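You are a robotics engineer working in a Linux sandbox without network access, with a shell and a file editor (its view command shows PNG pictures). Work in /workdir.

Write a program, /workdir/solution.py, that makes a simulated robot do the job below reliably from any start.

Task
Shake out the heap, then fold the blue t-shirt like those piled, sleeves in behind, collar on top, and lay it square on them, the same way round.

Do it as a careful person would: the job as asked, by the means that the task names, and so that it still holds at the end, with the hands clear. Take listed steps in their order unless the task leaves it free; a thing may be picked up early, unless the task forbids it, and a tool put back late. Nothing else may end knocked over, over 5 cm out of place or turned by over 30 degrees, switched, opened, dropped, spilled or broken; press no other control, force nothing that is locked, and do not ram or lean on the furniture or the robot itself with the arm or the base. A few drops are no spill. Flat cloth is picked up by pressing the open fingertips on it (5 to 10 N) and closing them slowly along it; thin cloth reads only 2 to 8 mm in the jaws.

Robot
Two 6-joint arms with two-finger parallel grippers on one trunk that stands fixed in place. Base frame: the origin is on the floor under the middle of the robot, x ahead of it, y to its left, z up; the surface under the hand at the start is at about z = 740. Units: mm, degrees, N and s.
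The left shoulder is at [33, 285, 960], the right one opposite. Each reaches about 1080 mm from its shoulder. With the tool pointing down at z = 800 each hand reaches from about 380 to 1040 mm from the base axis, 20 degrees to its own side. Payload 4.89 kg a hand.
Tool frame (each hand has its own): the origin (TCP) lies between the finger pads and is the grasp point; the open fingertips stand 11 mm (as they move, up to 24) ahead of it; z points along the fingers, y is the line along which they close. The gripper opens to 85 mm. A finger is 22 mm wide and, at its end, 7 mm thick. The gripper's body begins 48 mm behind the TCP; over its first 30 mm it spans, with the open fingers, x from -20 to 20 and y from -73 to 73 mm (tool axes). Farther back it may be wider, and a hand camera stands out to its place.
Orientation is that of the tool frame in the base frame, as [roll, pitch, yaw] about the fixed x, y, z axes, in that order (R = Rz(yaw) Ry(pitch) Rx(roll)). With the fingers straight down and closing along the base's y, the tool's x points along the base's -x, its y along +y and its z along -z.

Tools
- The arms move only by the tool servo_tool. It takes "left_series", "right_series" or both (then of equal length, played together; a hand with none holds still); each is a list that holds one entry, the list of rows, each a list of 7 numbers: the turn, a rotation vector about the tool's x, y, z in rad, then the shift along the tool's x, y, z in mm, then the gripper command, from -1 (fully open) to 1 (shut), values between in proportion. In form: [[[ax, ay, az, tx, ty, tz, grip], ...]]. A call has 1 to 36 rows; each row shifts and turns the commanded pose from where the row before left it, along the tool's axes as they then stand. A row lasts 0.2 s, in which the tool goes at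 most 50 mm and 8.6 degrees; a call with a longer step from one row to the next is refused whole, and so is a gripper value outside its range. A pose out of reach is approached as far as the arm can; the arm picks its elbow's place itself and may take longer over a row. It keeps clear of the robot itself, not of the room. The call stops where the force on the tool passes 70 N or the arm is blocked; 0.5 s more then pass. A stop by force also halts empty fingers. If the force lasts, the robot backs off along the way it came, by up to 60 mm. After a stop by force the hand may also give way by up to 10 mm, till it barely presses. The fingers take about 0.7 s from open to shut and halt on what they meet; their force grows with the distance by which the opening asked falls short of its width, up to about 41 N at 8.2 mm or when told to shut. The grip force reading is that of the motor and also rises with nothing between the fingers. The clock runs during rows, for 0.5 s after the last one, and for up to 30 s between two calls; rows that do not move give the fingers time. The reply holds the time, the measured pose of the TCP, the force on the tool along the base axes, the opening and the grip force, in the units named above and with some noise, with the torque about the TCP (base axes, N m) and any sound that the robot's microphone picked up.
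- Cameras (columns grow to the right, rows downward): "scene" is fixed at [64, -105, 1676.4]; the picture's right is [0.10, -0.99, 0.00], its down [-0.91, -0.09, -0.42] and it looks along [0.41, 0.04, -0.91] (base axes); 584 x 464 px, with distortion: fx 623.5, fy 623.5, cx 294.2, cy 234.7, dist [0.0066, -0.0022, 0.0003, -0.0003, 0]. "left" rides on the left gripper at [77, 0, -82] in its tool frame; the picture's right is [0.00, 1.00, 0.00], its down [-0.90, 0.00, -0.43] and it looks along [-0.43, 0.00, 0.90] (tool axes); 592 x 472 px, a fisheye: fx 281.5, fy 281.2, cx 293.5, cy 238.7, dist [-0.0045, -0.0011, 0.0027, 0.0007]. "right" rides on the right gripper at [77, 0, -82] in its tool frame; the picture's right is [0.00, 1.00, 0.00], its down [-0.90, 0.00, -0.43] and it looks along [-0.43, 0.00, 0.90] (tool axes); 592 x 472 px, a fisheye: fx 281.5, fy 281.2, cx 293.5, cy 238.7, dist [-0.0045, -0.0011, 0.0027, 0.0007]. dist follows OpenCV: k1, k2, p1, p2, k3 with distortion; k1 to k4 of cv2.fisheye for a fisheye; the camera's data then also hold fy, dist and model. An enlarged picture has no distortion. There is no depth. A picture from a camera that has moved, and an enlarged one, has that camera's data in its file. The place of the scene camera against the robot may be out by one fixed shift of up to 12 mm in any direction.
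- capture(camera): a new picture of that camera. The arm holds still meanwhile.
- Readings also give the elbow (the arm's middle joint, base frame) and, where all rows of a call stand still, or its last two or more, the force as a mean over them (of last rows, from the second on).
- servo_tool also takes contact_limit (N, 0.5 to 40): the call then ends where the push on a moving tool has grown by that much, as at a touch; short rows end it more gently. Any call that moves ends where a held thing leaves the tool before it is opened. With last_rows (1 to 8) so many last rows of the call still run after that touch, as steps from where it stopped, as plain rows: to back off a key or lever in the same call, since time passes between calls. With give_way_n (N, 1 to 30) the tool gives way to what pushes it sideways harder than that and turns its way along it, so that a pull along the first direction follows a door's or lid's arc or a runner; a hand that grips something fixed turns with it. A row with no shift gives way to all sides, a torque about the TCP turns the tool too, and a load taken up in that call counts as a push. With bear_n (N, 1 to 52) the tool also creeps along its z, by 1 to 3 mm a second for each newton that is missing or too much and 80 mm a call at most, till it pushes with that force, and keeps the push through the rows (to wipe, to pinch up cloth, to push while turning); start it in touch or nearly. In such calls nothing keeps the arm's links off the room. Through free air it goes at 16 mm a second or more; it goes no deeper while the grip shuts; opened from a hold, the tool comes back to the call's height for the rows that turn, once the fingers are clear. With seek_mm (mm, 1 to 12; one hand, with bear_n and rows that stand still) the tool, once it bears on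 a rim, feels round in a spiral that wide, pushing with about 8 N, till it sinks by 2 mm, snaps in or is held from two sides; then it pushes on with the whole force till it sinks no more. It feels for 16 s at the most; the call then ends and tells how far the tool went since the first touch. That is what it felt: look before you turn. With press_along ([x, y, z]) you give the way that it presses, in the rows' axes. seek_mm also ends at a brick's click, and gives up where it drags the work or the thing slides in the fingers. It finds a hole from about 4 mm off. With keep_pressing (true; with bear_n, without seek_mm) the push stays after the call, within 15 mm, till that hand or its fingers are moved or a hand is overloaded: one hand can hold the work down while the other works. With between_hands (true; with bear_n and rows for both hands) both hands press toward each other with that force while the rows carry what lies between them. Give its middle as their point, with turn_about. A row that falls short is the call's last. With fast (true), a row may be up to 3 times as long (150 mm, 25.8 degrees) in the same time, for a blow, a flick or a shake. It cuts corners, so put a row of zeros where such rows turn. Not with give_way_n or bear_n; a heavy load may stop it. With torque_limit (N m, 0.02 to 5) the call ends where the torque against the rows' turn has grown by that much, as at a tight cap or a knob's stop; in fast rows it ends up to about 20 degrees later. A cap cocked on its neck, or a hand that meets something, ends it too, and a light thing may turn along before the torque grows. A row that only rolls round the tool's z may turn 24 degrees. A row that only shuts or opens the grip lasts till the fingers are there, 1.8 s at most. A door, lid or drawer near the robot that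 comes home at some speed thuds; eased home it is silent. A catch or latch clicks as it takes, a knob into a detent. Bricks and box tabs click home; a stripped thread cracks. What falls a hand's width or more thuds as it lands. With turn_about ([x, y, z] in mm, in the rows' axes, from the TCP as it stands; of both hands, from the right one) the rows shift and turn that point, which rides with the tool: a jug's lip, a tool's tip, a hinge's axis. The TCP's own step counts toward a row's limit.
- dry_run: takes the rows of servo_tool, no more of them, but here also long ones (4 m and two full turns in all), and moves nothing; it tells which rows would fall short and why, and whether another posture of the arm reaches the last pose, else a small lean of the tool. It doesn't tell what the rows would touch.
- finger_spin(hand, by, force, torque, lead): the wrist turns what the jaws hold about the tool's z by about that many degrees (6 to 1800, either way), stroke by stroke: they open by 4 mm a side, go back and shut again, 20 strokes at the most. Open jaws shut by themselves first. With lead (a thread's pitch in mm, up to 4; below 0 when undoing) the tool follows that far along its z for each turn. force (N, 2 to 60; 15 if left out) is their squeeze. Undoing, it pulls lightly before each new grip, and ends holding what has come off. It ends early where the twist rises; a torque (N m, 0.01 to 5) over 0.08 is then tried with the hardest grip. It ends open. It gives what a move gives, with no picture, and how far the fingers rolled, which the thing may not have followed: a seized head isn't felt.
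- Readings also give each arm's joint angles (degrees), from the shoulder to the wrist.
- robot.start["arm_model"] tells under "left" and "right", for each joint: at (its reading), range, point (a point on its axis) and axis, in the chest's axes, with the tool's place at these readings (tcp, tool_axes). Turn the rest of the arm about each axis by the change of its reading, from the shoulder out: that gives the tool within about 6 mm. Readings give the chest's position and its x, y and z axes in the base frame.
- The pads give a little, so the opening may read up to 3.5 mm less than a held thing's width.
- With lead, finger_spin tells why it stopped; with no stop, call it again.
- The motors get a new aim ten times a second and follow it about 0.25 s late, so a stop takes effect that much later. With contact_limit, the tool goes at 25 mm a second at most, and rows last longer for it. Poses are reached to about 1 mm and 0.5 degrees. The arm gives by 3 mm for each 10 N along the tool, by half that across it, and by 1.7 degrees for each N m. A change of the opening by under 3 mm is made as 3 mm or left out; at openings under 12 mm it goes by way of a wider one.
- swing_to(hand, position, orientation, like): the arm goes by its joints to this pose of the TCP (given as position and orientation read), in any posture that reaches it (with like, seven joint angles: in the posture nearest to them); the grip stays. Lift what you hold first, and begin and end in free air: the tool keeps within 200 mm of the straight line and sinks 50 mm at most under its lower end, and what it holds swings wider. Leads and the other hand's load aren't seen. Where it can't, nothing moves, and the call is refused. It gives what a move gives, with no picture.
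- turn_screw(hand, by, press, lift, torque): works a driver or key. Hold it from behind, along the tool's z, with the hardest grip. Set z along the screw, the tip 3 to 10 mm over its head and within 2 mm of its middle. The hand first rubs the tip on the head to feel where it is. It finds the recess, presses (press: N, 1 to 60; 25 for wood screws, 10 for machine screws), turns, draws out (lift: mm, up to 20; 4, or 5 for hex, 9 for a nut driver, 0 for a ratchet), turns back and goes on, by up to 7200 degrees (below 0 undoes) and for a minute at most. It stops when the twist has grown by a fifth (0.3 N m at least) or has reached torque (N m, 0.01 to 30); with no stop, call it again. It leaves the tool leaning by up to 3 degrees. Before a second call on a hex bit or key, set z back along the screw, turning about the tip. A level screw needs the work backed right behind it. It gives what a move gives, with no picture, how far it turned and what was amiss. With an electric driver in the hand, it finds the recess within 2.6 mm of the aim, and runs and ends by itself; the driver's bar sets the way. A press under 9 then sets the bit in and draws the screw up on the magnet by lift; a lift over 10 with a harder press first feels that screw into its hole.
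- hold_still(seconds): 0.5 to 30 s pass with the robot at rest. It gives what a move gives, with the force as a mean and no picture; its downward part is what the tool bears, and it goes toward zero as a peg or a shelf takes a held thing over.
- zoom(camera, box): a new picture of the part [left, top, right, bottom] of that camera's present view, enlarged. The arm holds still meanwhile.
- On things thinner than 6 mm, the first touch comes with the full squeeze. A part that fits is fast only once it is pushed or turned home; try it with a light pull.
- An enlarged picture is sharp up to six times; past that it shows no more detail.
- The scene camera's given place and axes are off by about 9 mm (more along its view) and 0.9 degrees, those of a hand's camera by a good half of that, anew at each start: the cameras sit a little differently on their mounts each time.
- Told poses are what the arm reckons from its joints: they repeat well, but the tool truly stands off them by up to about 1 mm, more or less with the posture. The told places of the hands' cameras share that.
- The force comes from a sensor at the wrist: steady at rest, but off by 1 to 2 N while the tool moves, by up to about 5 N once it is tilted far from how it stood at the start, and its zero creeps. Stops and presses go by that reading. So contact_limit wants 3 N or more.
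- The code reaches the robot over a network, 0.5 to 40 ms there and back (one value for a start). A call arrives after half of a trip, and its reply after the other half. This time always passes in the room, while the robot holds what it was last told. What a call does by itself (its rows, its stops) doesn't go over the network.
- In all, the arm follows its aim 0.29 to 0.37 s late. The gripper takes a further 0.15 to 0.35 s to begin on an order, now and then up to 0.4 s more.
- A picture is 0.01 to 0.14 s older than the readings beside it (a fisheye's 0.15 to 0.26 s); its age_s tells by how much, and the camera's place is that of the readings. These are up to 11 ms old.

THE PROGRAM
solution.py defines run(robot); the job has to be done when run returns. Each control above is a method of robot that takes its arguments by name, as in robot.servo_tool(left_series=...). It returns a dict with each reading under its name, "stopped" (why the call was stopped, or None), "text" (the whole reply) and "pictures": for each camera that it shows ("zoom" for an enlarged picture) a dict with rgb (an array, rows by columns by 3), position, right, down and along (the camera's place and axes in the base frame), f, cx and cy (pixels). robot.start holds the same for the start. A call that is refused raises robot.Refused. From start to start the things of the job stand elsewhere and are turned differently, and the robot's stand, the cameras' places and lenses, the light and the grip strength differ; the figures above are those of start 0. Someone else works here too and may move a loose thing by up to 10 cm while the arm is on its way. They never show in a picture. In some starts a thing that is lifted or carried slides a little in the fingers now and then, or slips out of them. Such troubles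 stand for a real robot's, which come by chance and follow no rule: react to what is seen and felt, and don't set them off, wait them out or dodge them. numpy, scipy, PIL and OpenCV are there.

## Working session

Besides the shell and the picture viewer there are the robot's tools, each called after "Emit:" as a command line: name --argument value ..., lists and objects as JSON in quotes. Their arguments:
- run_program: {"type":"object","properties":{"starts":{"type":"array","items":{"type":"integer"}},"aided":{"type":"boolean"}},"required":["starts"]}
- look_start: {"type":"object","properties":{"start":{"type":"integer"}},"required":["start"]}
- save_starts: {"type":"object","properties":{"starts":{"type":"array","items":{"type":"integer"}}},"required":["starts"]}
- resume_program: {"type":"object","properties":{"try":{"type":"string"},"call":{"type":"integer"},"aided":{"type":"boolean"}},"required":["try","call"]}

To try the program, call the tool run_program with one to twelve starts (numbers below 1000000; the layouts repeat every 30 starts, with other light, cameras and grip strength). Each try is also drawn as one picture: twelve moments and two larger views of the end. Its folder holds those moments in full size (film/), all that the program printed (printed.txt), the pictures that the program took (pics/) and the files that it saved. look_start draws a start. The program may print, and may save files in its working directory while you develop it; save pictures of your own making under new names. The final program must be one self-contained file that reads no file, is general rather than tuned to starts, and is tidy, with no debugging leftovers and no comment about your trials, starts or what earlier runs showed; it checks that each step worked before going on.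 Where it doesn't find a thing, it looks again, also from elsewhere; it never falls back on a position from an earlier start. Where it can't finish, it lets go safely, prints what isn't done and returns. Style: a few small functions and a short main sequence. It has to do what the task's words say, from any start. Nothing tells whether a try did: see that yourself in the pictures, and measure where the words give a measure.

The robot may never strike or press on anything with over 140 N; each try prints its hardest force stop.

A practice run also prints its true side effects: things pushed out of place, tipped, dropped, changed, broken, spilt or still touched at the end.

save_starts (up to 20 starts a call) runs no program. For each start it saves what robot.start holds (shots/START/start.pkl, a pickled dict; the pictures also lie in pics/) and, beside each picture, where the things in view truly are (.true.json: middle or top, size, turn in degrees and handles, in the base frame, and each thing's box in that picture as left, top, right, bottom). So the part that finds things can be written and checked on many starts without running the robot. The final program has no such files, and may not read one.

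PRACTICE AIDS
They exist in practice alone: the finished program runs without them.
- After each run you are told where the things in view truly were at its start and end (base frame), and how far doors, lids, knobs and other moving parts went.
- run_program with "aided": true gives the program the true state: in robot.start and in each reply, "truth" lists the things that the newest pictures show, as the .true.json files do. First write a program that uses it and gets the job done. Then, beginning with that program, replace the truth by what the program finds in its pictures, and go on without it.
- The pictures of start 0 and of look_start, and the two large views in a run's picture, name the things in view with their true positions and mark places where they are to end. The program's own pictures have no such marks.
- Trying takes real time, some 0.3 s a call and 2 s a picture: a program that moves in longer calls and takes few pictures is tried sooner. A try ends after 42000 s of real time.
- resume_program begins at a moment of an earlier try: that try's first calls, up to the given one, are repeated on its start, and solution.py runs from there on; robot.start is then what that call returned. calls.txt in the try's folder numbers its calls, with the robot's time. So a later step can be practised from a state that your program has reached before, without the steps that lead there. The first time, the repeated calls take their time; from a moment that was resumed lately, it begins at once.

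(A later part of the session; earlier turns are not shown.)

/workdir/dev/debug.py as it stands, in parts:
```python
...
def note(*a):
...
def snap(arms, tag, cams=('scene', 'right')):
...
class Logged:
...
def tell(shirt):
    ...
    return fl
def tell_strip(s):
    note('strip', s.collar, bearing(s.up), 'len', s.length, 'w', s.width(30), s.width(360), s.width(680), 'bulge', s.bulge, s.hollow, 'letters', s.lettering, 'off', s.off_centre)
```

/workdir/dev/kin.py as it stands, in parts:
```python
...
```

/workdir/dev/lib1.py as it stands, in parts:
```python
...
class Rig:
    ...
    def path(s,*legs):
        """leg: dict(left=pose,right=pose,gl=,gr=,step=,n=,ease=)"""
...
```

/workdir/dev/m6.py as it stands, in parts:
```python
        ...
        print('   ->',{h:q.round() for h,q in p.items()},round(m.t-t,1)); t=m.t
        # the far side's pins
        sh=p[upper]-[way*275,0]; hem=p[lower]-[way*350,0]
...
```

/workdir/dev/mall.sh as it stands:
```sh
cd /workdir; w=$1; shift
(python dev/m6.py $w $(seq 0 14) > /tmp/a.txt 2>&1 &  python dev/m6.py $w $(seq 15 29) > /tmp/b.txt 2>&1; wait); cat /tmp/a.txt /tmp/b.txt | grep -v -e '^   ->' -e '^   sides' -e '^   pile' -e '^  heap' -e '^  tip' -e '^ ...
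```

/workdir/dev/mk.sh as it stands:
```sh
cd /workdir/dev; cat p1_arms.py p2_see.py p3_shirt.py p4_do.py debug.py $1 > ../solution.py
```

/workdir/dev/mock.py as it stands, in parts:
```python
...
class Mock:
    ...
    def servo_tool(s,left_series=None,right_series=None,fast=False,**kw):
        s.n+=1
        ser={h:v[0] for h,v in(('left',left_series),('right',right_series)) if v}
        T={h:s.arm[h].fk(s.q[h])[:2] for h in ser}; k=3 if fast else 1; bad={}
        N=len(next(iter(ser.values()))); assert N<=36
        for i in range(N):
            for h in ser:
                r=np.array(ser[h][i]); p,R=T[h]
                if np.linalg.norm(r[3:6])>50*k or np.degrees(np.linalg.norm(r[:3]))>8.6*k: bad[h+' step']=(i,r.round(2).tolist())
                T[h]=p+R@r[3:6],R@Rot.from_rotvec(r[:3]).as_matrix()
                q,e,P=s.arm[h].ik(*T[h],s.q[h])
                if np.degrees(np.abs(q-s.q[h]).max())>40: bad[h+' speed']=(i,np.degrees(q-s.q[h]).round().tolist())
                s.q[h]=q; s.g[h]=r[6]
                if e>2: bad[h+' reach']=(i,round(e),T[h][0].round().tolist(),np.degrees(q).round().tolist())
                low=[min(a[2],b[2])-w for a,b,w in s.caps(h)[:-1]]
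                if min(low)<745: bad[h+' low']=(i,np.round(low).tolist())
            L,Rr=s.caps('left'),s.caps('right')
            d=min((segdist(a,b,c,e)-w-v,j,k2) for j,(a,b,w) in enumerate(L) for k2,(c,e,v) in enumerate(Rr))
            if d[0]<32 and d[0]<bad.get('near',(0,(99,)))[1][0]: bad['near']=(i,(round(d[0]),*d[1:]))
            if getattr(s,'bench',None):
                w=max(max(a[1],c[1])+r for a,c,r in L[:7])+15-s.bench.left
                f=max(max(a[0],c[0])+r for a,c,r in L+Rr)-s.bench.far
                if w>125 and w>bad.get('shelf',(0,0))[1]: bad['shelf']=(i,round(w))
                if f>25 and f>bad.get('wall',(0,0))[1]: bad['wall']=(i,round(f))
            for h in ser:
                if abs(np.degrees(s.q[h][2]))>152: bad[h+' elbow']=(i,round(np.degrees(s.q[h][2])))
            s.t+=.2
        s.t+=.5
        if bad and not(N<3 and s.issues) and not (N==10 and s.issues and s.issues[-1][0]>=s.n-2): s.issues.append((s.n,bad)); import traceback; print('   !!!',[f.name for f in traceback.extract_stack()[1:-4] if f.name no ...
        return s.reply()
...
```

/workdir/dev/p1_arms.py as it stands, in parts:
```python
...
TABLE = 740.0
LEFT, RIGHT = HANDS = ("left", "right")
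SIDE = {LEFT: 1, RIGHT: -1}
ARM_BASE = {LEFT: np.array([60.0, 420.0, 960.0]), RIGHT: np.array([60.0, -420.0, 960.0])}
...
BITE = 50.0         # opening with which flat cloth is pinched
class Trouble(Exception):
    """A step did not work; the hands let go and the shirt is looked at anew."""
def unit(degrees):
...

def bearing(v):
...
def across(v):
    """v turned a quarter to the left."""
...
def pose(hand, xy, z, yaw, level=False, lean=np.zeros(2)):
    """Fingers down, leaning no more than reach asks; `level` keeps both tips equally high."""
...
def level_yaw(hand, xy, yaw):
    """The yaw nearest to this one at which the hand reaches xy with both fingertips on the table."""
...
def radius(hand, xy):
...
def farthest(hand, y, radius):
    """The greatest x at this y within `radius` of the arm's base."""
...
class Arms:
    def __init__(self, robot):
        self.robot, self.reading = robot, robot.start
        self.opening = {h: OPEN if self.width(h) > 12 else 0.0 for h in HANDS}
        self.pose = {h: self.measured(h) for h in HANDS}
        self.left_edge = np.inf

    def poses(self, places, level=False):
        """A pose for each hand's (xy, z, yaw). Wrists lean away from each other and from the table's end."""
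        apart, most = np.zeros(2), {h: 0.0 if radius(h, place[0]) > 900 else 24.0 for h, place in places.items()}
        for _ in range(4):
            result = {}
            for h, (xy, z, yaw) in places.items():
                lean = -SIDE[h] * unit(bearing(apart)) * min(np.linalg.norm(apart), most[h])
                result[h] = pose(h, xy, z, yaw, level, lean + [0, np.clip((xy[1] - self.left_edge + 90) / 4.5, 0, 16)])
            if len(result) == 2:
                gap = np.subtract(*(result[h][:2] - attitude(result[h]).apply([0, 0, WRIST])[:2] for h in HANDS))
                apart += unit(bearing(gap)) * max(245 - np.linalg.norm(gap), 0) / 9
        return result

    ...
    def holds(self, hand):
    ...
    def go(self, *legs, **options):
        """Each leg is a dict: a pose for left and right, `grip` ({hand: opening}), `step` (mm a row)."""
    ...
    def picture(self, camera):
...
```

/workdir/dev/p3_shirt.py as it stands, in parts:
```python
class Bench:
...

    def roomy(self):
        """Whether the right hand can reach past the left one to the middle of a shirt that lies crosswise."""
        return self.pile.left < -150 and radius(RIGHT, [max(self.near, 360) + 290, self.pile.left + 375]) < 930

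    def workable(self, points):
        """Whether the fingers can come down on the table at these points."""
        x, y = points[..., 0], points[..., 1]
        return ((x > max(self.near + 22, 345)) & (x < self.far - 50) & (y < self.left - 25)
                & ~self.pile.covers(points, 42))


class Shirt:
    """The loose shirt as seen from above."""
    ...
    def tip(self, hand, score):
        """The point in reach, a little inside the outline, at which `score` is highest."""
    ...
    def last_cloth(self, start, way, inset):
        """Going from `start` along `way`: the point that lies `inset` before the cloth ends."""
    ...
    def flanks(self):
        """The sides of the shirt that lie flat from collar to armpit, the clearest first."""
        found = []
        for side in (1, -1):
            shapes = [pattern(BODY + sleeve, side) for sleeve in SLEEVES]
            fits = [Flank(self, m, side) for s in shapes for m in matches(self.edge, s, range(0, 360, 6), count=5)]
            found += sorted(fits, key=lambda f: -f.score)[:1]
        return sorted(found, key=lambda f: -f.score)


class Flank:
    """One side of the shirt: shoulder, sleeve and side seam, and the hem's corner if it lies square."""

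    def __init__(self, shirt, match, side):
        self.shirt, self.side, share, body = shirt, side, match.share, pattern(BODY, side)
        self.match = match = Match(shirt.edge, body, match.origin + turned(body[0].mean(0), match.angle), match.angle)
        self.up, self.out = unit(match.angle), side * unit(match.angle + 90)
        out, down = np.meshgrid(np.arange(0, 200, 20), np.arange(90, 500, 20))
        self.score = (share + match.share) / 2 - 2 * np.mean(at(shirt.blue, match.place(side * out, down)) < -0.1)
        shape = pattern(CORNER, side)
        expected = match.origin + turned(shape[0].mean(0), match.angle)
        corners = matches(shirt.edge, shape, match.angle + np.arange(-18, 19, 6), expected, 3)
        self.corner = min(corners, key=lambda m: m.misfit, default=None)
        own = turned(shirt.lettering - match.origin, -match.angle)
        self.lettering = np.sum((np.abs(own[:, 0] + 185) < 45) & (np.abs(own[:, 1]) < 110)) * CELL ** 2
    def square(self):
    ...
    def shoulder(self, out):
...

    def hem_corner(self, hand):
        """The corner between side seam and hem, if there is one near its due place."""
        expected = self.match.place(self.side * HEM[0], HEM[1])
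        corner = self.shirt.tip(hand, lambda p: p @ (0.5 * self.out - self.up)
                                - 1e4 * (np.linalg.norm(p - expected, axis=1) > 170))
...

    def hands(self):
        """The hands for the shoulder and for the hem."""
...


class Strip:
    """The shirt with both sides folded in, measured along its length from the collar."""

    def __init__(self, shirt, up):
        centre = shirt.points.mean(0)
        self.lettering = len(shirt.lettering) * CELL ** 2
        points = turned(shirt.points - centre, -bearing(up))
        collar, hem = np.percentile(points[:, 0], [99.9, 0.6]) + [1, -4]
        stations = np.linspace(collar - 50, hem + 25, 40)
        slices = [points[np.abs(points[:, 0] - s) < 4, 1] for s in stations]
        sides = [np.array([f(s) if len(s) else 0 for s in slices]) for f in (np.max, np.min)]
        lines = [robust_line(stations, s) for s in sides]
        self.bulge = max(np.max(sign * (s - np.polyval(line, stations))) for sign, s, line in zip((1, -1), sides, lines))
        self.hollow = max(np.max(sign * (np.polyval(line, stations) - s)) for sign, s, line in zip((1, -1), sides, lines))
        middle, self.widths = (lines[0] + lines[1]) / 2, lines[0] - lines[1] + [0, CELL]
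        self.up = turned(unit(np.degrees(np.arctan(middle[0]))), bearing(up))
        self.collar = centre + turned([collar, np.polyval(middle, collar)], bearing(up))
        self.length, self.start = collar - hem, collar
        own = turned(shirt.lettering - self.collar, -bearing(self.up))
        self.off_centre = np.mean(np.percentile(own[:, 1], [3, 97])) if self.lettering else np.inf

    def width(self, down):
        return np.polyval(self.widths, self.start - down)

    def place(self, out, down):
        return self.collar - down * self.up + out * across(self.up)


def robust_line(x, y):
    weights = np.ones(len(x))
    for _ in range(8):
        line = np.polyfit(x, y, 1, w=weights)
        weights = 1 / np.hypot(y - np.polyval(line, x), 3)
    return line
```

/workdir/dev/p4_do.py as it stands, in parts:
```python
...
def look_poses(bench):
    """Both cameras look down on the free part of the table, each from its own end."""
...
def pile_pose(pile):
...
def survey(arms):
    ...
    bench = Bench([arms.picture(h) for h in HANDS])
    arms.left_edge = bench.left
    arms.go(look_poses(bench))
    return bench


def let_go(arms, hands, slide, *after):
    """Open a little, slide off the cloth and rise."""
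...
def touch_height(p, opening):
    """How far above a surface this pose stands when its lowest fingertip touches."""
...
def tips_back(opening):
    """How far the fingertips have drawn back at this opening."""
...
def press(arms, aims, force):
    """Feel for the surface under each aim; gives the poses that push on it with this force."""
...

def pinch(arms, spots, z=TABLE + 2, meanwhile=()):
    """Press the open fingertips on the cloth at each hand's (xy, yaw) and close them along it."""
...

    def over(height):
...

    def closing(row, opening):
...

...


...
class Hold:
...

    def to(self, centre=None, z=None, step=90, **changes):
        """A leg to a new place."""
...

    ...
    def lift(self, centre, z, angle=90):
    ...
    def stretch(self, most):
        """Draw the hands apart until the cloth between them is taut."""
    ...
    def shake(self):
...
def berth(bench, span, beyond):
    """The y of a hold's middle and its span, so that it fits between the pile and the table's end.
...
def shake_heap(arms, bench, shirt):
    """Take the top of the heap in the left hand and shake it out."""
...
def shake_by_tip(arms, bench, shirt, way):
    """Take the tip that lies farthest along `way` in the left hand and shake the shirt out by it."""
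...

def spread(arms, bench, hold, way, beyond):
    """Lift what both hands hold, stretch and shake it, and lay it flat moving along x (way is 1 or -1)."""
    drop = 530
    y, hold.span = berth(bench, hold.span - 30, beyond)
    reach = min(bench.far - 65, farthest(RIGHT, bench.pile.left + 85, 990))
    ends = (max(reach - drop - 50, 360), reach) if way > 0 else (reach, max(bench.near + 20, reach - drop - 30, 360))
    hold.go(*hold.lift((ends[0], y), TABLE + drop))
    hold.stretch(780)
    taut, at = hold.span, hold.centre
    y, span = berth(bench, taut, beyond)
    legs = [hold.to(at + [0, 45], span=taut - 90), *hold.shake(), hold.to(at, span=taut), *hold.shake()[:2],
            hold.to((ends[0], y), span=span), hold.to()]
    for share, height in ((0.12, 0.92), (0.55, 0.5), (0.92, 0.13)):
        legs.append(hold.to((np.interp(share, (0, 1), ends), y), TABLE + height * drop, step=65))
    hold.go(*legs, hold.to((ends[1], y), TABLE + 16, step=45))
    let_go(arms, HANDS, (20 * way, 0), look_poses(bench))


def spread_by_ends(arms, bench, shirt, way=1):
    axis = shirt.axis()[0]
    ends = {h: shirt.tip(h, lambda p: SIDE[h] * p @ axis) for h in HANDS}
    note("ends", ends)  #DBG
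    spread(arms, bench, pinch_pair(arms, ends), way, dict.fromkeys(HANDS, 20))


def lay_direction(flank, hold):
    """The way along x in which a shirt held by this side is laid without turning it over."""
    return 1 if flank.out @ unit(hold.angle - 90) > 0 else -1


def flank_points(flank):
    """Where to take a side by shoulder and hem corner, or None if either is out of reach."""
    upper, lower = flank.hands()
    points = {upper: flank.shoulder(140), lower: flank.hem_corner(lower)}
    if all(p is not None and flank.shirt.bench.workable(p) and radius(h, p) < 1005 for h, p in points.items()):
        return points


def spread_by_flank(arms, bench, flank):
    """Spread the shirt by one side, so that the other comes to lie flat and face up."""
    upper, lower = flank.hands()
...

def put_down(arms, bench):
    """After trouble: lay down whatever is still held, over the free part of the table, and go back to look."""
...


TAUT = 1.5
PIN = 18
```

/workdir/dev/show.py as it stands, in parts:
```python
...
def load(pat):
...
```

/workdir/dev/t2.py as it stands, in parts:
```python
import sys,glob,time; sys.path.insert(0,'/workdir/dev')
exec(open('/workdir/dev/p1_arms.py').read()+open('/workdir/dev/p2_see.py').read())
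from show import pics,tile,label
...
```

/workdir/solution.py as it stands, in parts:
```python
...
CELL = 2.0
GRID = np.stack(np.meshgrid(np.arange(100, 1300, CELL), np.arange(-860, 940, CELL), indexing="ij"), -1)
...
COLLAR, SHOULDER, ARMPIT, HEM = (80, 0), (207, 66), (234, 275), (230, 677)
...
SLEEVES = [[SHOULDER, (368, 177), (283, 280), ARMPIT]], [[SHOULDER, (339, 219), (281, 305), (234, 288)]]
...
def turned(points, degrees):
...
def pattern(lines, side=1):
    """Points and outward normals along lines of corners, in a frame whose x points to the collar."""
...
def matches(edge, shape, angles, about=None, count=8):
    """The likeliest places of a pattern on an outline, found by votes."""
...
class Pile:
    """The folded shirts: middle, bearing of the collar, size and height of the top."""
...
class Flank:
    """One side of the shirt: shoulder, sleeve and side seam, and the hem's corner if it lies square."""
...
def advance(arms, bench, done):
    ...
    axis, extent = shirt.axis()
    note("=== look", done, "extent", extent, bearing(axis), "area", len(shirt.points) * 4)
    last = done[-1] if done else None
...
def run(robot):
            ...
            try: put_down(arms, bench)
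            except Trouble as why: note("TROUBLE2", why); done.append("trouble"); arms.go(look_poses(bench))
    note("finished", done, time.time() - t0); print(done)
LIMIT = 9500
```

View /workdir/out/m.png

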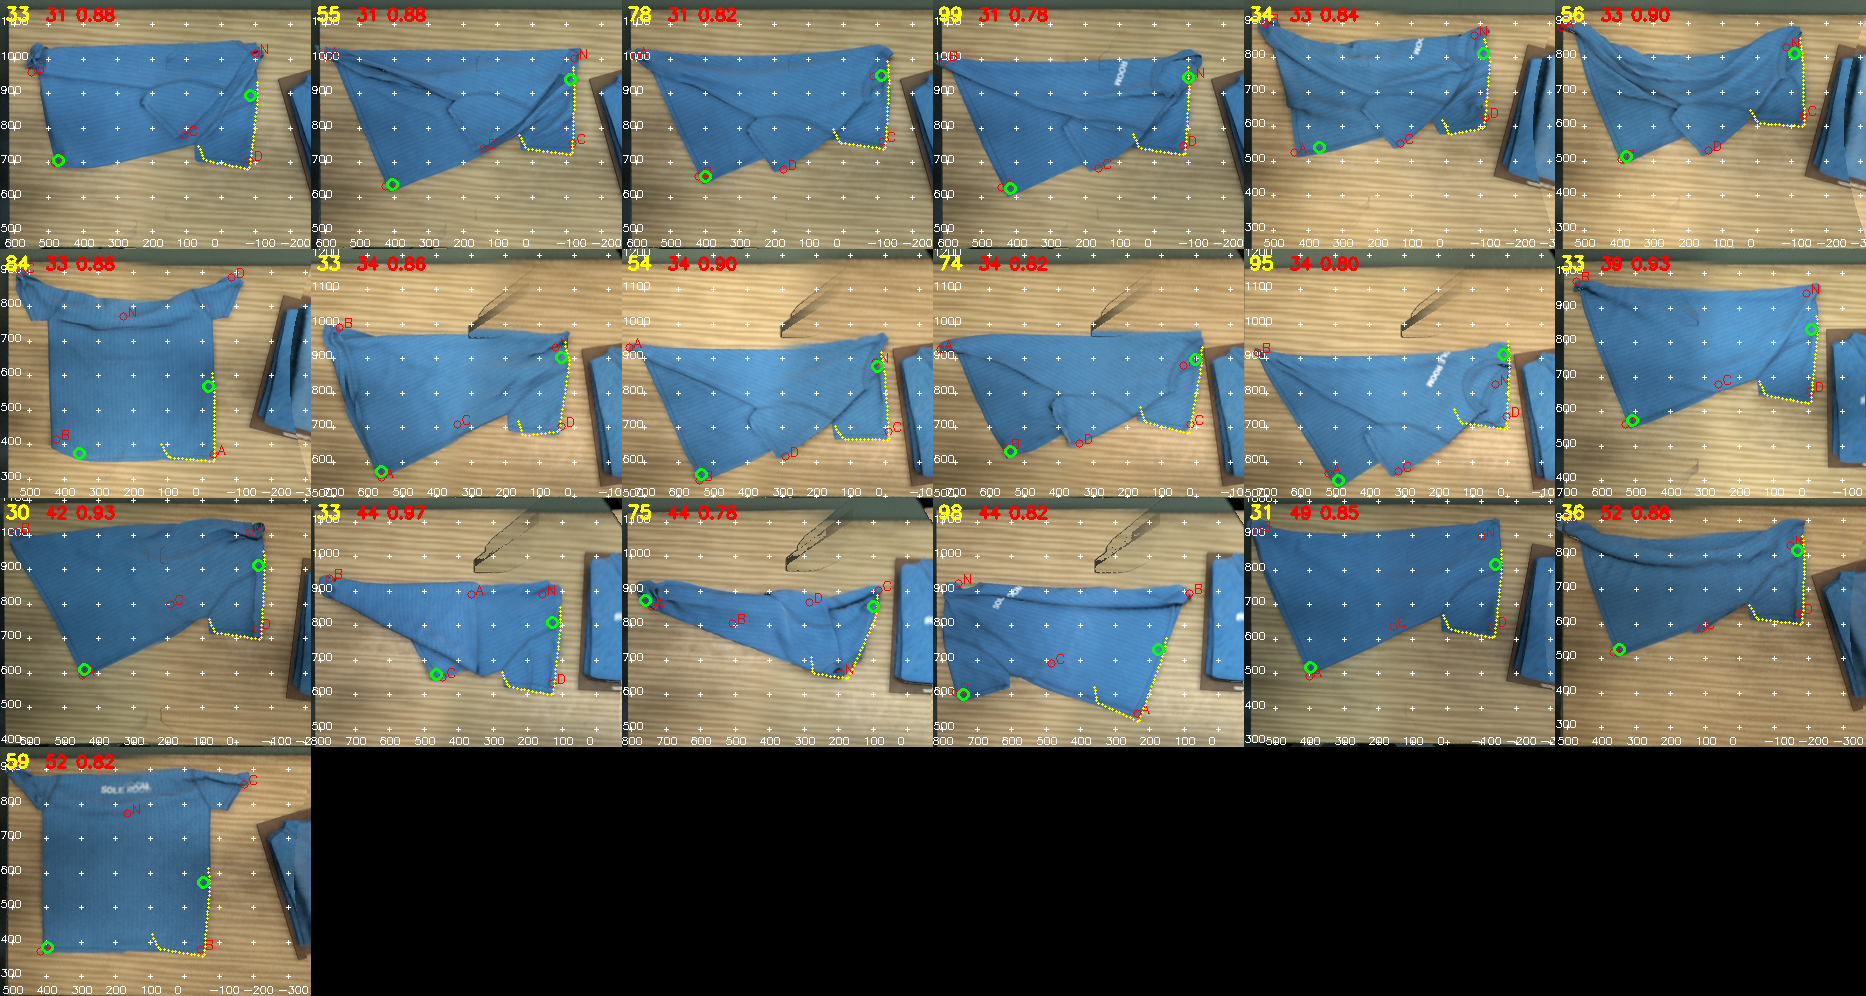

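```bash
cd /workdir; python - <<'E'
import re
p=open('dev/p1_arms.py').read()
p=p.replace("        self.left_edge = np.inf\n","        self.corner = np.full(2, np.inf)\n")
p=p.replace('''Wrists lean away from each other and from the table's end."""''','''Wrists lean away from each other, the wall and the table's end."""''')
p=p.replace('''                result[h] = pose(h, xy, z, yaw, level, lean + [0, np.clip((xy[1] - self.left_edge + 90) / 4.5, 0, 16)])
''','''                lean += np.clip((xy - self.corner + [115, 90]) / [2, 4.5], 0, [30, 16])
                result[h] = pose(h, xy, z, yaw, level, lean)
''')
open('dev/p1_arms.py','w').write(p)

p=open('dev/p3_shirt.py').read()
a=p.index("    def roomy"); b=p.index("    def workable")
p=p[:a]+p[b:]
p=p.replace("(x < self.far - 50)","(x < self.far - 88)")
p=p.replace('''        return sorted(found, key=lambda f: -f.score)

''','''        return sorted(found, key=lambda f: -f.score)

    def free_side(self):
        """Shoulder and hem corner of the near side of a shirt that lies doubled from collar to hem, or None."""
        shapes = [pattern([[(150, 36)] + sleeve[0]], -1) for sleeve in SLEEVES]
        fits = [m for shape in shapes for m in matches(self.edge, shape, range(276, 325, 6), count=4)]
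        sleeve = min(fits, key=lambda m: m.misfit, default=None)
        if sleeve is None or sleeve.share < 0.72:
            return None
        points, normals = self.edge
        notch = (np.linalg.norm(points - sleeve.place(-265, 290), axis=1) < 50) & (normals @ unit(sleeve.angle) < -0.7)
        due, top = sleeve.place(-HEM[0], HEM[1]), sleeve.place(-140, 45)
        corner = self.tip(LEFT, lambda p: p @ unit(sleeve.angle - 150) - 1e4 * (np.linalg.norm(p - due, axis=1) > 240))
        if notch.sum() > 2 and 470 < np.linalg.norm(corner - sleeve.place(-355, 195)) < 590:
            return {LEFT: corner, RIGHT: self.tip(RIGHT, lambda p: -np.linalg.norm(p - top, axis=1))}

''')
a=p.index("    def hands(self)"); b=p.index("class Strip")
p=p[:a]+'''    def sleeve(self):
        """The outermost point of the sleeve at which the right hand can pinch it, or None."""
        points = self.match.place(self.side * np.array([305, 290, 275, 262]), [190, 175, 155, 138])
        points = points[(at(self.shirt.depth, points) > 14) & self.shirt.bench.workable(points)]
        return min(points, key=lambda p: max(radius(RIGHT, p), 950), default=None)

    def crease(self, half):
        """The ends, at shoulder and hem, of the straight fold `half` beyond the middle, or None."""
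        points, normals = self.shirt.edge
        down, out = (points - self.match.origin) @ -self.up, (points - self.match.origin) @ -self.out
        on = (normals @ self.out < -0.8) & (down > 70) & (down < 640) & (out > 60)
        if on.sum() < 80:
            return None
        line = robust_line(down[on], out[on])
        ends, wave = np.polyval(line, [50, 650]), np.percentile(np.abs(out[on] - np.polyval(line, down[on])), 95)
        note("crease", ends, wave)  #DBG
        if wave < 14 and (np.abs(ends - half) < [16, 32]).all():
            return self.match.place(-self.side * ends, [50, 650])


'''+p[b:]
a=p.index("class Strip"); b=p.index("def robust_line")
p=p[:a]+'''class Strip:
    """The shirt with both sides folded in, measured along its length from the collar."""

    def __init__(self, shirt, up):
        self.shirt, centre = shirt, shirt.points.mean(0)
        along, aside = turned(shirt.points - centre, -bearing(up)).T
        stations = np.linspace(along.max() - 55, along.min() + 35, 40)
        slices = [aside[np.abs(along - s) < 4] for s in stations]
        sides = np.array([(s.max(), s.min()) if len(s) else (0, 0) for s in slices]).T
        lines = [robust_line(stations, side) for side in sides]
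        self.bulge = max(np.max(sign * (s - np.polyval(k, stations))) for sign, s, k in zip((1, -1), sides, lines))
        self.widths = np.polyval(lines[0] - lines[1], stations[[0, -1]]) + CELL
        slope, offset = (lines[0] + lines[1]) / 2
        self.up, centre = unit(bearing(up) + np.degrees(np.arctan(slope))), centre + offset * across(up)
        self.collar = centre + self.up * (np.sort((shirt.points - centre) @ self.up)[-25] + 2)
        self.length = (self.collar - end_of(shirt, self.collar, -self.up)) @ self.up
        letters = (shirt.lettering - self.collar) @ across(self.up)
        self.lettering = len(letters) * CELL ** 2
        self.off_centre = np.mean(np.percentile(letters, [3, 97])) if len(letters) else np.inf

    def place(self, out, down):
        return self.collar - down * self.up + out * across(self.up)


def end_of(shirt, start, way):
    """Where the strip that runs from `start` along `way` ends."""
    points, normals = shirt.edge
    along, aside = turned(points - start, -bearing(way)).T
    on = (normals @ way > 0.8) & (np.abs(aside) < 115) & (along > 100)
    if on.sum() < 12:
        raise Trouble("the end of the shirt is not in view")
    return start + way * np.median(along[on])


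'''+p[b:]
open('dev/p3_shirt.py','w').write(p)

p=open('dev/p4_do.py').read()
p=p.replace("    arms.left_edge = bench.left\n","    arms.corner = np.array([bench.far, bench.left])\n")
a=p.index("def pinch(arms"); b=p.index("    def to(self")
p=p[:a]+'''def pinch(arms, spots, z=TABLE + 2, bite=BITE, inward=None, meanwhile=()):
    """Press the open fingertips on the cloth at each hand's (xy, yaw) and close them along it.

    The fingertip on the side of `inward` stays where it is, so that the cloth there is not dragged."""
    spots = {h: (xy, level_yaw(h, xy, yaw)) for h, (xy, yaw) in spots.items()}

    def over(height):
        return arms.poses({h: (xy, z + height, yaw) for h, (xy, yaw) in spots.items()}, level=height < 60)

    def closing(p, opening):
        jaws = unit(p[3] + 90)
        drift = jaws * (0.65 if inward is None else np.sign(jaws @ inward)) * (bite - opening) / 2
        return p + [*drift, tips_back(bite) - tips_back(opening), 0, 0, 0]

    for bite, height, force in ((bite, 100, 8), (min(bite + 14, 78), 30, 10), (min(bite + 24, 82), 30, 10)):
        arms.go(dict(over(height), grip=dict.fromkeys(spots, bite), **dict(meanwhile)), dict(over(14), step=70), {})
        pressed = press(arms, {h: p + [0, 0, touch_height(p, bite), 0, 0, 0] for h, p in over(0).items()}, force)
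        arms.go(*[{h: closing(p, opening) for h, p in pressed.items()} | {"grip": dict.fromkeys(spots, opening)}
                  for opening in (*np.linspace(bite, 13, int(bite / 6)), 0.0)], {})
        spots = {h: spot for h, spot in spots.items() if not arms.holds(h)}
        if not spots:
            return
    raise Trouble("the pinch took no cloth")


def pinch_pair(arms, points, inward=None):
    """Pinch with both hands so that both ridges run along the line between them."""
    line = (bearing(points[LEFT] - points[RIGHT]) + 90) % 360 - 90
    at_edge = points[LEFT][1] > arms.corner[1] - 100 and abs(line - 90) > 25
    pinch(arms, {LEFT: (points[LEFT], -90 if at_edge else line - 180), RIGHT: (points[RIGHT], line)}, inward=inward)
    return Hold(arms, {LEFT: -180, RIGHT: 0})


class Hold:
    """Both hands on the cloth: the line between them is carried about as one."""

    def __init__(self, arms, yaw=None):
        left, right = arms.pose[LEFT], arms.pose[RIGHT]
        self.centre, self.z = (left + right)[:2] / 2, (left + right)[2] / 2
        self.span, self.angle = np.linalg.norm((left - right)[:2]), (bearing(left - right) + 90) % 360 - 90
        self.arms, self.yaw = arms, yaw or {h: arms.pose[h][3] - self.angle for h in HANDS}

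'''+p[b:]
a=p.index("def spread(arms"); b=p.index("def put_down")
p=p[:a]+'''def spread(arms, bench, hold, way, beyond):
    """Lift what both hands hold, stretch and shake it, and lay it flat moving along x (way is 1 or -1)."""
    drop, near = 530, max(bench.near + 28, 350)
    far = min(bench.far - (112 if way > 0 else 55), farthest(RIGHT, bench.pile.left + 85, 990))
    start, end = (max(far - drop - 50, 320), far) if way > 0 else (min(far, near + drop + 30), near)
    y, hold.span = berth(bench, hold.span - (30 if way > 0 else 0), beyond)
    hold.go(*hold.lift((start, y), TABLE + drop))
    hold.stretch(780)
    taut, middle = hold.span, hold.centre
    y, span = berth(bench, taut, beyond)
    slope = min(drop, abs(end - start) / 1.06 + 16)
    hold.go(hold.to(middle + [0, 45], span=taut - 90), *hold.shake(), hold.to(middle, span=taut), *hold.shake()[:2],
            hold.to((start, y), span=span), hold.to(), hold.to(z=TABLE + slope, step=45),
            hold.to((end - way * 45, y), TABLE + 58, step=65), hold.to((end, y), TABLE + 16, step=35))
    let_go(arms, HANDS, (20 * way, 0), look_poses(bench))


def spread_by_ends(arms, bench, shirt):
    axis = shirt.axis()[0]
    ends = {h: shirt.tip(h, lambda p: SIDE[h] * p @ axis) for h in HANDS}
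    note("ends", ends)  #DBG
    spread(arms, bench, pinch_pair(arms, ends), 1, dict.fromkeys(HANDS, 20))


def reachable(bench, points):
    return all(p is not None and bench.workable(p) and radius(h, p) < 1005 for h, p in points.items())


def spread_by_side(arms, bench, points, inward=None):
    """Spread the shirt by a shoulder and the hem, so that this side ends folded at the near edge."""
    note("side", points)  #DBG
    spread(arms, bench, pinch_pair(arms, points, inward), -1, {RIGHT: 55, LEFT: 12})


def fold_far_side(arms, bench, flank, crease, width):
    """Turn the far side of the face-down shirt over onto its back, `width` from the crease."""
    yaw = bearing(crease[1] - crease[0])
    out, yaws = unit(yaw - 90), {LEFT: yaw - 180, RIGHT: yaw}
    points = {RIGHT: flank.sleeve(), LEFT: flank.hem_corner()}
    note("far side", points)  #DBG
    pinch(arms, {h: (points[h], yaws[h]) for h in HANDS}, inward=-out)
    start = {h: arms.pose[h] for h in HANDS}
    flap = {h: (p[:2] - crease[0]) @ out - width for h, p in start.items()}
    arms.go(*[dict(arms.poses({h: (p[:2] - out * share * (2 * flap[h] - ROLL), TABLE + 18 + rise * flap[h],
                                   p[3] + share * (yaws[h] - p[3])) for h, p in start.items()}), step=40)
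              for share, rise in ((0.03, 0.1), (0.25, 0.48), (0.5, 0.8), (0.8, 0.42), (1, 0))])
    let_go(arms, HANDS, -22 * out, look_poses(bench))


def fold_in_half(arms, bench, strip, length):
    """Draw the strip within reach by its shoulders and turn its upper half over onto the lower."""
    up, side = strip.up, strip.widths[0] / 2 - 18
    points = {h: strip.shirt.last_cloth(strip.place(SIDE[h] * side, 100), up, 15) for h in HANDS}
    note("half", points)  #DBG
    pinch(arms, {h: (p, (bearing(up) + 270) % 360 - 180) for h, p in points.items()}, TABLE + 3, inward=-up)
    hold, hem = Hold(arms), strip.place(0, strip.length)
    held = (strip.collar - hold.centre) @ up
    overhang = np.clip(2 * length + ROLL - strip.length, 36, 56)
    lower, hang = length - overhang, length - held
    within = ARM_BASE[RIGHT][1] + np.sqrt(max(860 ** 2 - (hem[0] + side - ARM_BASE[RIGHT][0]) ** 2, 0))
    hem = hem + up * max(hem[1] - max(within, bench.pile.left + lower + 35), 0)
    hold.go(hold.to(z=hold.z + 45, span=hold.span + 6, step=45),
            hold.to(hem + up * (lower + 135), TABLE + hang, step=70), hold.to(hem + up * lower, step=70), {})
    pics = [arms.picture(h) for h in HANDS]
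    note("hem due", hem, "held", held, "overhang", overhang)  #DBG
    hem = end_of(Shirt(pics, bench), hem + up * 200, -up)
    note("hem seen", hem)  #DBG
    end = hem + up * (held - overhang)
    hold.go(hold.to(end + up * (hang - 50), TABLE + hang - 45, step=45), hold.to(end + up * 40, TABLE + 65, step=45),
            hold.to(end, TABLE + 24, step=30))
    let_go(arms, HANDS, -22 * up, look_poses(bench))


def lay_on_pile(arms, bench, packet):
    """Lift the folded shirt by its collar end, all layers together, and lay it on the pile, fold first."""
    arms.go({RIGHT: pile_pose(bench.pile)})
    pile = bench.pile = Pile([arms.picture(RIGHT)])
    variant = VARIANT(bench)  #DBG
    down, bite = (65, 62) if variant == 2 else (55, 70)
    side = packet.widths[0] / 2 - 20
    far = next((o for o in np.arange(side, side - 40, -5) if radius(RIGHT, packet.place(-o, down)) < 920), side - 40)
    points = {LEFT: packet.place(side, down), RIGHT: packet.place(-far, down)}
    note("pile", pile.centre, pile.angle, pile.length, pile.width, "pins", points, "variant", variant)  #DBG
    pinch(arms, {h: (p, bearing(packet.up) - 90) for h, p in points.items()}, TABLE + 6, bite, -packet.up)
    hold, up = Hold(arms), unit(pile.angle)
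    down, aside = (packet.collar - hold.centre) @ packet.up, (hold.centre - packet.collar) @ across(packet.up)
    turn = hold.angle - bearing(packet.up)
    fold, hang = pile.centre - up * pile.length / 2 + across(up) * aside, packet.length - down
    end, z = fold + up * hang, pile.top + hang + 40
    hold.go(hold.to(z=hold.z + 40, step=40, span=hold.span + 6),
            hold.to(hold.centre - packet.up * hang * 0.6, z - 60, step=70),
            *hold.lift(fold, z, pile.angle + turn)[1:], hold.to(), hold.to(), hold.to())
    snap(arms, "over pile", ("scene",))  #DBG
    hold.go(hold.to(z=z - 45, step=25), hold.to(end - up * 45, pile.top + 75, step=45),
            hold.to(end - up * 6, pile.top + 44, step=25), hold.to(end - up * (30 if variant == 2 else 14), pile.top + 16, step=20))
    snap(arms, "landed", ("scene", "left", "right"))  #DBG
    at = {h: arms.pose[h].copy() for h in HANDS}
    if variant == 2:
        at = press(arms, {h: p - [0, 0, 6, 0, 0, 0] for h, p in at.items()}, 5)
    back = 30 if variant == 2 else 14
    legs = [{h: p + [*up * (w / 2 + back * w / (bite + 8)), -tips_back(w) * (variant == 2), 0, 0, 0] for h, p in at.items()}
            | {"grip": dict.fromkeys(HANDS, w)} for w in np.linspace(20, bite + 8, 7)]
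    arms.go(*legs, {}, arms.poses({h: (legs[-1][h][:2], pile.top + 130, at[h][3]) for h in HANDS}),
            look_poses(bench) | {RIGHT: pile_pose(pile)})


'''+p[b:]
p=p.replace("PIN = 18\n","ROLL = 8\n")
open('dev/p4_do.py','w').write(p)

p=open('dev/p3_shirt.py').read()
a=p.index("    def hem_corner"); b=p.index("    def sleeve")
p=p[:a]+'''    def hem_corner(self):
        """The corner between side seam and hem, if there is one near its due place."""
        due = self.match.place(self.side * HEM[0], HEM[1])
        corner = self.shirt.tip(LEFT, lambda p: p @ (0.5 * self.out - self.up)
                                - 1e4 * (np.linalg.norm(p - due, axis=1) > 170))
        return corner if np.linalg.norm(corner - due) <= 170 else None

'''+p[b:]
open('dev/p3_shirt.py','w').write(p)

p=open('dev/debug.py').read()
p=p[:p.index("def tell_strip")]+'''def tell_strip(s):
    note('strip', s.collar, bearing(s.up), 'len', s.length, 'w', s.widths, 'bulge', s.bulge, 'letters', s.lettering, 'off', s.off_centre)
'''
open('dev/debug.py','w').write(p)
E
cat > dev/e8.py <<'E'


WIDTH, LENGTH = 276, 360
def VARIANT(bench): return 2 if radius(LEFT, bench.pile.centre) < 900 and int(bench.left) // 2 % 2 else 1


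def advance(arms, bench, done):
    pics = [arms.picture(h) for h in HANDS]
    shirt = Shirt(pics, bench)
    axis, extent = shirt.axis()
    note("=== look", done, "extent", extent, bearing(axis), "area", len(shirt.points) * 4)
    last = done[-1] if done else None
    if last == "half":
        packet = Strip(shirt, unit(90)); tell_strip(packet)
        if 280 < packet.length < 420:
            lay_on_pile(arms, bench, packet)
            snap(arms, "end", (*HANDS, "scene"))
            return "pile"
    if last == "far side":
        strip = Strip(shirt, unit(-90)); tell_strip(strip)
        if 640 < strip.length < 720 and strip.bulge < 40 and (abs(strip.widths - WIDTH) < 45).all():
            fold_in_half(arms, bench, strip, LENGTH)
            return "half"
        spread_by_side(arms, bench, {h: shirt.tip(h, lambda p: p @ [-1, SIDE[h]]) for h in HANDS})
        return "near side"
    if not done or extent < 360 or last == "half":
        shake_heap(arms, bench, Shirt(pics, bench, TABLE + 55))
        return "heap"
    flanks = [f for f in tell(shirt) if f.score > 0.66]
    if flanks and flanks[0].up @ unit(75) > 0:
        shake_by_tip(arms, bench, shirt, -flanks[0].up - [0.3, 0])
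        return "tip"
    for f in flanks:
        if f.side == 1 and f.score > 0.78 and f.square() and f.up[1] < -0.85:
            crease = f.crease(WIDTH / 2) if last == "near side" and f.lettering < 300 else None
            if crease is not None and reachable(bench, {LEFT: f.hem_corner()}) and f.sleeve() is not None:
                fold_far_side(arms, bench, f, crease, WIDTH)
                return "far side"
            points = {RIGHT: f.shoulder(WIDTH / 2 + 2), LEFT: f.hem(WIDTH / 2)}
            if f.lettering > 500 and reachable(bench, points):
                spread_by_side(arms, bench, points, -f.out)
                return "near side"
    options = [{RIGHT: f.shoulder(160), LEFT: f.hem_corner()} for f in flanks if f.score > 0.76 and f.up @ unit(75) < 0]
    options += [shirt.free_side()] + [{RIGHT: f.shoulder(160), LEFT: f.hem_corner()} for f in flanks if f.up @ unit(75) < 0]
    for points in options:
        if points and reachable(bench, points) and done[-4:] != ["side"] * 4:
            spread_by_side(arms, bench, points)
            return "side"
    if last == "tip" and (extent > 520 or done[-2:] == ["tip"] * 2):
        spread_by_ends(arms, bench, shirt)
        return "ends"
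    shake_by_tip(arms, bench, shirt, -axis if last in ("heap", "tip") else np.array([0.3, 1]) if done.count("ends") % 2 else np.array([-1, -0.5]))
    return "tip"


def run(robot):
    arms = Arms(Logged(robot)); t0 = time.time()
    bench = survey(arms); note(bench.near, bench.far, bench.left, bench.pile.centre, bench.pile.angle, bench.pile.left)
    done = []
    while "pile" not in done and len(done) < 13 and done.count('trouble') < 3:
        if time.time() - t0 > LIMIT + (3000 if done[-1:] in (["near side"], ["far side"], ["half"]) else 0):
            snap(arms, "timeout", HANDS); break
        try:
            done.append(advance(arms, bench, done))
        except Trouble as why:
            note("TROUBLE", why); done.append("trouble")
            snap(arms, "trouble", ("scene",))
            try: put_down(arms, bench)
            except Trouble as why: note("TROUBLE2", why); done.append("trouble"); arms.go(look_poses(bench))
    note("finished", done, time.time() - t0); print(done)
LIMIT = 7000
E
sh dev/mk.sh e8.py; python -c "import solution"; grep -n "left_edge" solution.py dev/m*.py
```

```text
dev/m6.py:29:    b=bench(s); m=Mock(s); m.bench=b; a=S.Arms(S.Logged(m)); a.left_edge=b.left; print('==',s,b.near,b.far,b.left,round(b.pile.left))
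dev/m7.py:10:    m=Mock(s); m.bench=b; a=S.Arms(S.Logged(m)); a.left_edge=b.left; a.go(S.look_poses(b)); a.collar=S.unit(-90)
```

```bash
cd /workdir; cat > dev/m8.py <<'E'
# kinematic check of all handling steps on every layout, with made-up cloth
import sys,os,glob,pickle; sys.path[:0]=['/workdir','/workdir/dev']; os.chdir('/tmp')
import solution as S, numpy as np, types
from mock import Mock
S.press=lambda arms,aims,f:(arms.go(aims),aims)[1]
S.snap=lambda *a:0
S.note=lambda *a:0
NS=types.SimpleNamespace
def bench(s): return pickle.load(open(f'/workdir/dev/cache/bench{s}.pkl','rb'))
def strip(collar,up,L):
    st=NS(length=L,up=up,collar=collar,widths=np.array([276,276]),place=lambda o,d:collar-d*up+o*S.across(up))
    st.shirt=NS(last_cloth=lambda p,u,i:p+u*(100-22-i)); return st
def stretch(self,most):
    self.go(self.to(self.centre - S.unit(self.angle) * (self.true-self.span) / 2, span=self.true))
S.Hold.stretch=stretch
rec={}
old=S.let_go
def let_go(arms,hands,slide,*after):
    rec['p']={h:arms.pose[h][:2].copy() for h in hands}; old(arms,hands,slide,*after)
S.let_go=let_go
oldp=S.pinch
def pinch(arms,spots,*a,**k):
    oldp(arms,spots,*a,**k)
    if V: print('     pinch',{h:(S.np.round(arms.pose[h]).astype(int).tolist(),round(spots[h][1]),round(S.radius(h,spots[h][0]))) for h in spots})
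S.pinch=pinch
V='v' in sys.argv[1] if __name__=='__main__' else 0
if __name__=='__main__':
  what=sys.argv[1]
  for s in map(int,sys.argv[2:]):
    b=bench(s); m=Mock(s); m.bench=b; a=S.Arms(S.Logged(m)); a.corner=np.array([b.far,b.left]); print('==',s,b.near,b.far,b.left,round(b.pile.left))
    a.go({h: S.pose(h, (540, 260 * S.SIDE[h]), S.TABLE + 460, 0) for h in S.HANDS}); a.go(S.look_poses(b)); pl=b.pile.left
    P=b.pile; S.Pile=lambda pics:P
    if 'h' in what:
        heap=[t for t in m.start['truth'] if 'works' in t['name']][0]
        c=np.mean(np.array(heap['own_corners'])[:,:2],0) if 'own_corners' in heap else None
        S.shake_heap(a,b,NS(points=c[None])); print('  heap',c.round(),m.t)
        tipxy=np.array([max(b.near+170,450),pl+170])*.8+.2*rec['p']['left']
        S.shake_by_tip(a,b,NS(tip=lambda h,sc:tipxy,points=((tipxy+rec['p']['left'])/2)[None]),None); print('  tip',tipxy.round(),m.t)
        ends={'left':rec['p']['left'].copy(),'right':tipxy}
        S.Hold.true=760
        S.spread(a,b,S.pinch_pair(a,ends),1,dict.fromkeys(S.HANDS,20)); p=rec['p']; print('  ends',{h:p.round() for h,p in rec['p'].items()},m.t)
        S.Hold.true=650; t=m.t
        S.spread_by_side(a,b,{'right':p['right']-[10,0],'left':np.array([max(p['left'][0]-430,b.near+30,350),p['left'][1]-140])}); print('   -> side',round(m.t-t,1))
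    if 'f' in what:
        S.Hold.true=645; t=m.t; xc=max(b.near+28,350); y,sp=S.berth(b,645,{'right':55,'left':12})
        S.spread_by_side(a,b,{'right':np.array([xc+290,y-310]),'left':np.array([xc+350,y+290])},np.array([-1.,0])); p=rec['p']
        print('   -> near side',{h:q.round() for h,q in p.items()},round(m.t-t,1)); t=m.t
        collar=p['right']+[138,-40]; place=lambda o,d:collar+np.stack([o,d],-1)
        F=NS(match=NS(place=place),side=1,shirt=NS(depth=np.full(S.GRID.shape[:2],50),bench=b),hem_corner=lambda:place(214,661))
        F.sleeve=lambda:S.Flank.sleeve(F)
        S.fold_far_side(a,b,F,place(np.array([-138,-138]),np.array([50,650])),276)
        print('   -> far side',F.sleeve()-collar,round(m.t-t,1)); t=m.t
        S.Shirt=lambda *a:0
        def end_of(sh,start,way): rec['hem']=start+200*way; return rec['hem']
        S.end_of=end_of
        S.fold_in_half(a,b,strip(collar,S.unit(-90),680),360)
        print('   -> half',rec['hem'].round(),round(m.t-t,1)); t=m.t
        S.lay_on_pile(a,b,strip(rec['hem']+[0,46],S.unit(90),360)); print('   -> pile',round(m.t-t,1))
E
sed -i 's/m6.py/m8.py/g' dev/mall.sh; sed -i "s/if f>25 and f>/if f>-12 and f>/" dev/mock.py; python dev/m8.py hfv 5 26 14; time sh dev/mall.sh f
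```

```text
== 5 390.0 1102.0 674.0 -146
  heap [751.  30.] 15.399999999999983
     pinch {'left': ([621, 139, 742, 55, 0, 0], 55, 643)}
  tip [634. 130.] 31.799999999999937
     pinch {'left': ([943, 545, 742, -125, 0, 0], -125, 880), 'right': ([621, 139, 742, 55, 0, 0], 55, 795)}
  ends {'left': array([983., 644.]), 'right': array([983., -94.])} 48.30000000000012
     pinch {'left': ([566, 513, 742, -55, 0, 0], -55, 500), 'right': ([964, -108, 748, 147, 29, -18], 125, 969)}
   !!! ['spread_by_side', 'spread'] {'right reach': (3, 22, [956.0, 75.0, 1380.0], [21.0, 68.0, 2.0, 155.0, 90.0, -69.0])}
   -> side 16.5
     pinch {'left': ([743, 564, 742, -96, 0, 0], -96, 722), 'right': ([683, -36, 742, 84, 0, 0], 84, 752)}
   -> near side {'left': array([418., 594.]), 'right': array([418., -51.])} 16.5
     pinch {'left': ([745, 570, 742, -90, 0, 0], -90, 726), 'right': ([821, 84, 745, 90, 0, 17], 90, 933)}
   -> far side [290. 175.] 9.5
     pinch {'left': ([676, -29, 743, 0, -1, 0], 0, 778), 'right': ([436, -29, 743, 0, 1, 0], 0, 524)}
   -> half [556. 201.] 12.8
     pinch {'left': ([438, 157, 746, 0, 1, 0], 0, 442), 'right': ([674, 157, 746, 0, -1, 0], 0, 867)}
   -> pile 18.5
== 0 248.0 894.0 566.0 -227
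 Traceback (most recent call last):
   File "/workdir/dev/m8.py", line 30, in <module>
     b=bench(s); m=Mock(s); m.bench=b; a=S.Arms(S.Logged(m)); a.corner=np.array([b.far,b.left]); print('==',s,b.near,b.far,b.left,round(b.pile.left))
   File "/workdir/dev/m8.py", line 9, in bench
     def bench(s): return pickle.load(open(f'/workdir/dev/cache/bench{s}.pkl','rb'))
                          ~~~~~~~~~~~^^^^^^^^^^^^^^^^^^^^^^^^^^^^^^^^^^^^^^^^^^^^^^^
 _pickle.UnpicklingError: NEWOBJ class argument must be a type, not function
== 15 238.0 890.0 470.0 -375
 Traceback (most recent call last):
   File "/workdir/dev/m8.py", line 30, in <module>
     b=bench(s); m=Mock(s); m.bench=b; a=S.Arms(S.Logged(m)); a.corner=np.array([b.far,b.left]); print('==',s,b.near,b.far,b.left,round(b.pile.left))
   File "/workdir/dev/m8.py", line 9, in bench
     def bench(s): return pickle.load(open(f'/workdir/dev/cache/bench{s}.pkl','rb'))
                          ~~~~~~~~~~~^^^^^^^^^^^^^^^^^^^^^^^^^^^^^^^^^^^^^^^^^^^^^^^
 _pickle.UnpicklingError: NEWOBJ class argument must be a type, not functionTraceback (most recent call last):
  File "/workdir/dev/m8.py", line 30, in <module>
    b=bench(s); m=Mock(s); m.bench=b; a=S.Arms(S.Logged(m)); a.corner=np.array([b.far,b.left]); print('==',s,b.near,b.far,b.left,round(b.pile.left))
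  File "/workdir/dev/m8.py", line 9, in bench
    def bench(s): return pickle.load(open(f'/workdir/dev/cache/bench{s}.pkl','rb'))
                         ~~~~~~~~~~~^^^^^^^^^^^^^^^^^^^^^^^^^^^^^^^^^^^^^^^^^^^^^^^
_pickle.UnpicklingError: NEWOBJ class argument must be a type, not function

real	0m1.893s
user	0m3.158s
sys	0m0.146s
```

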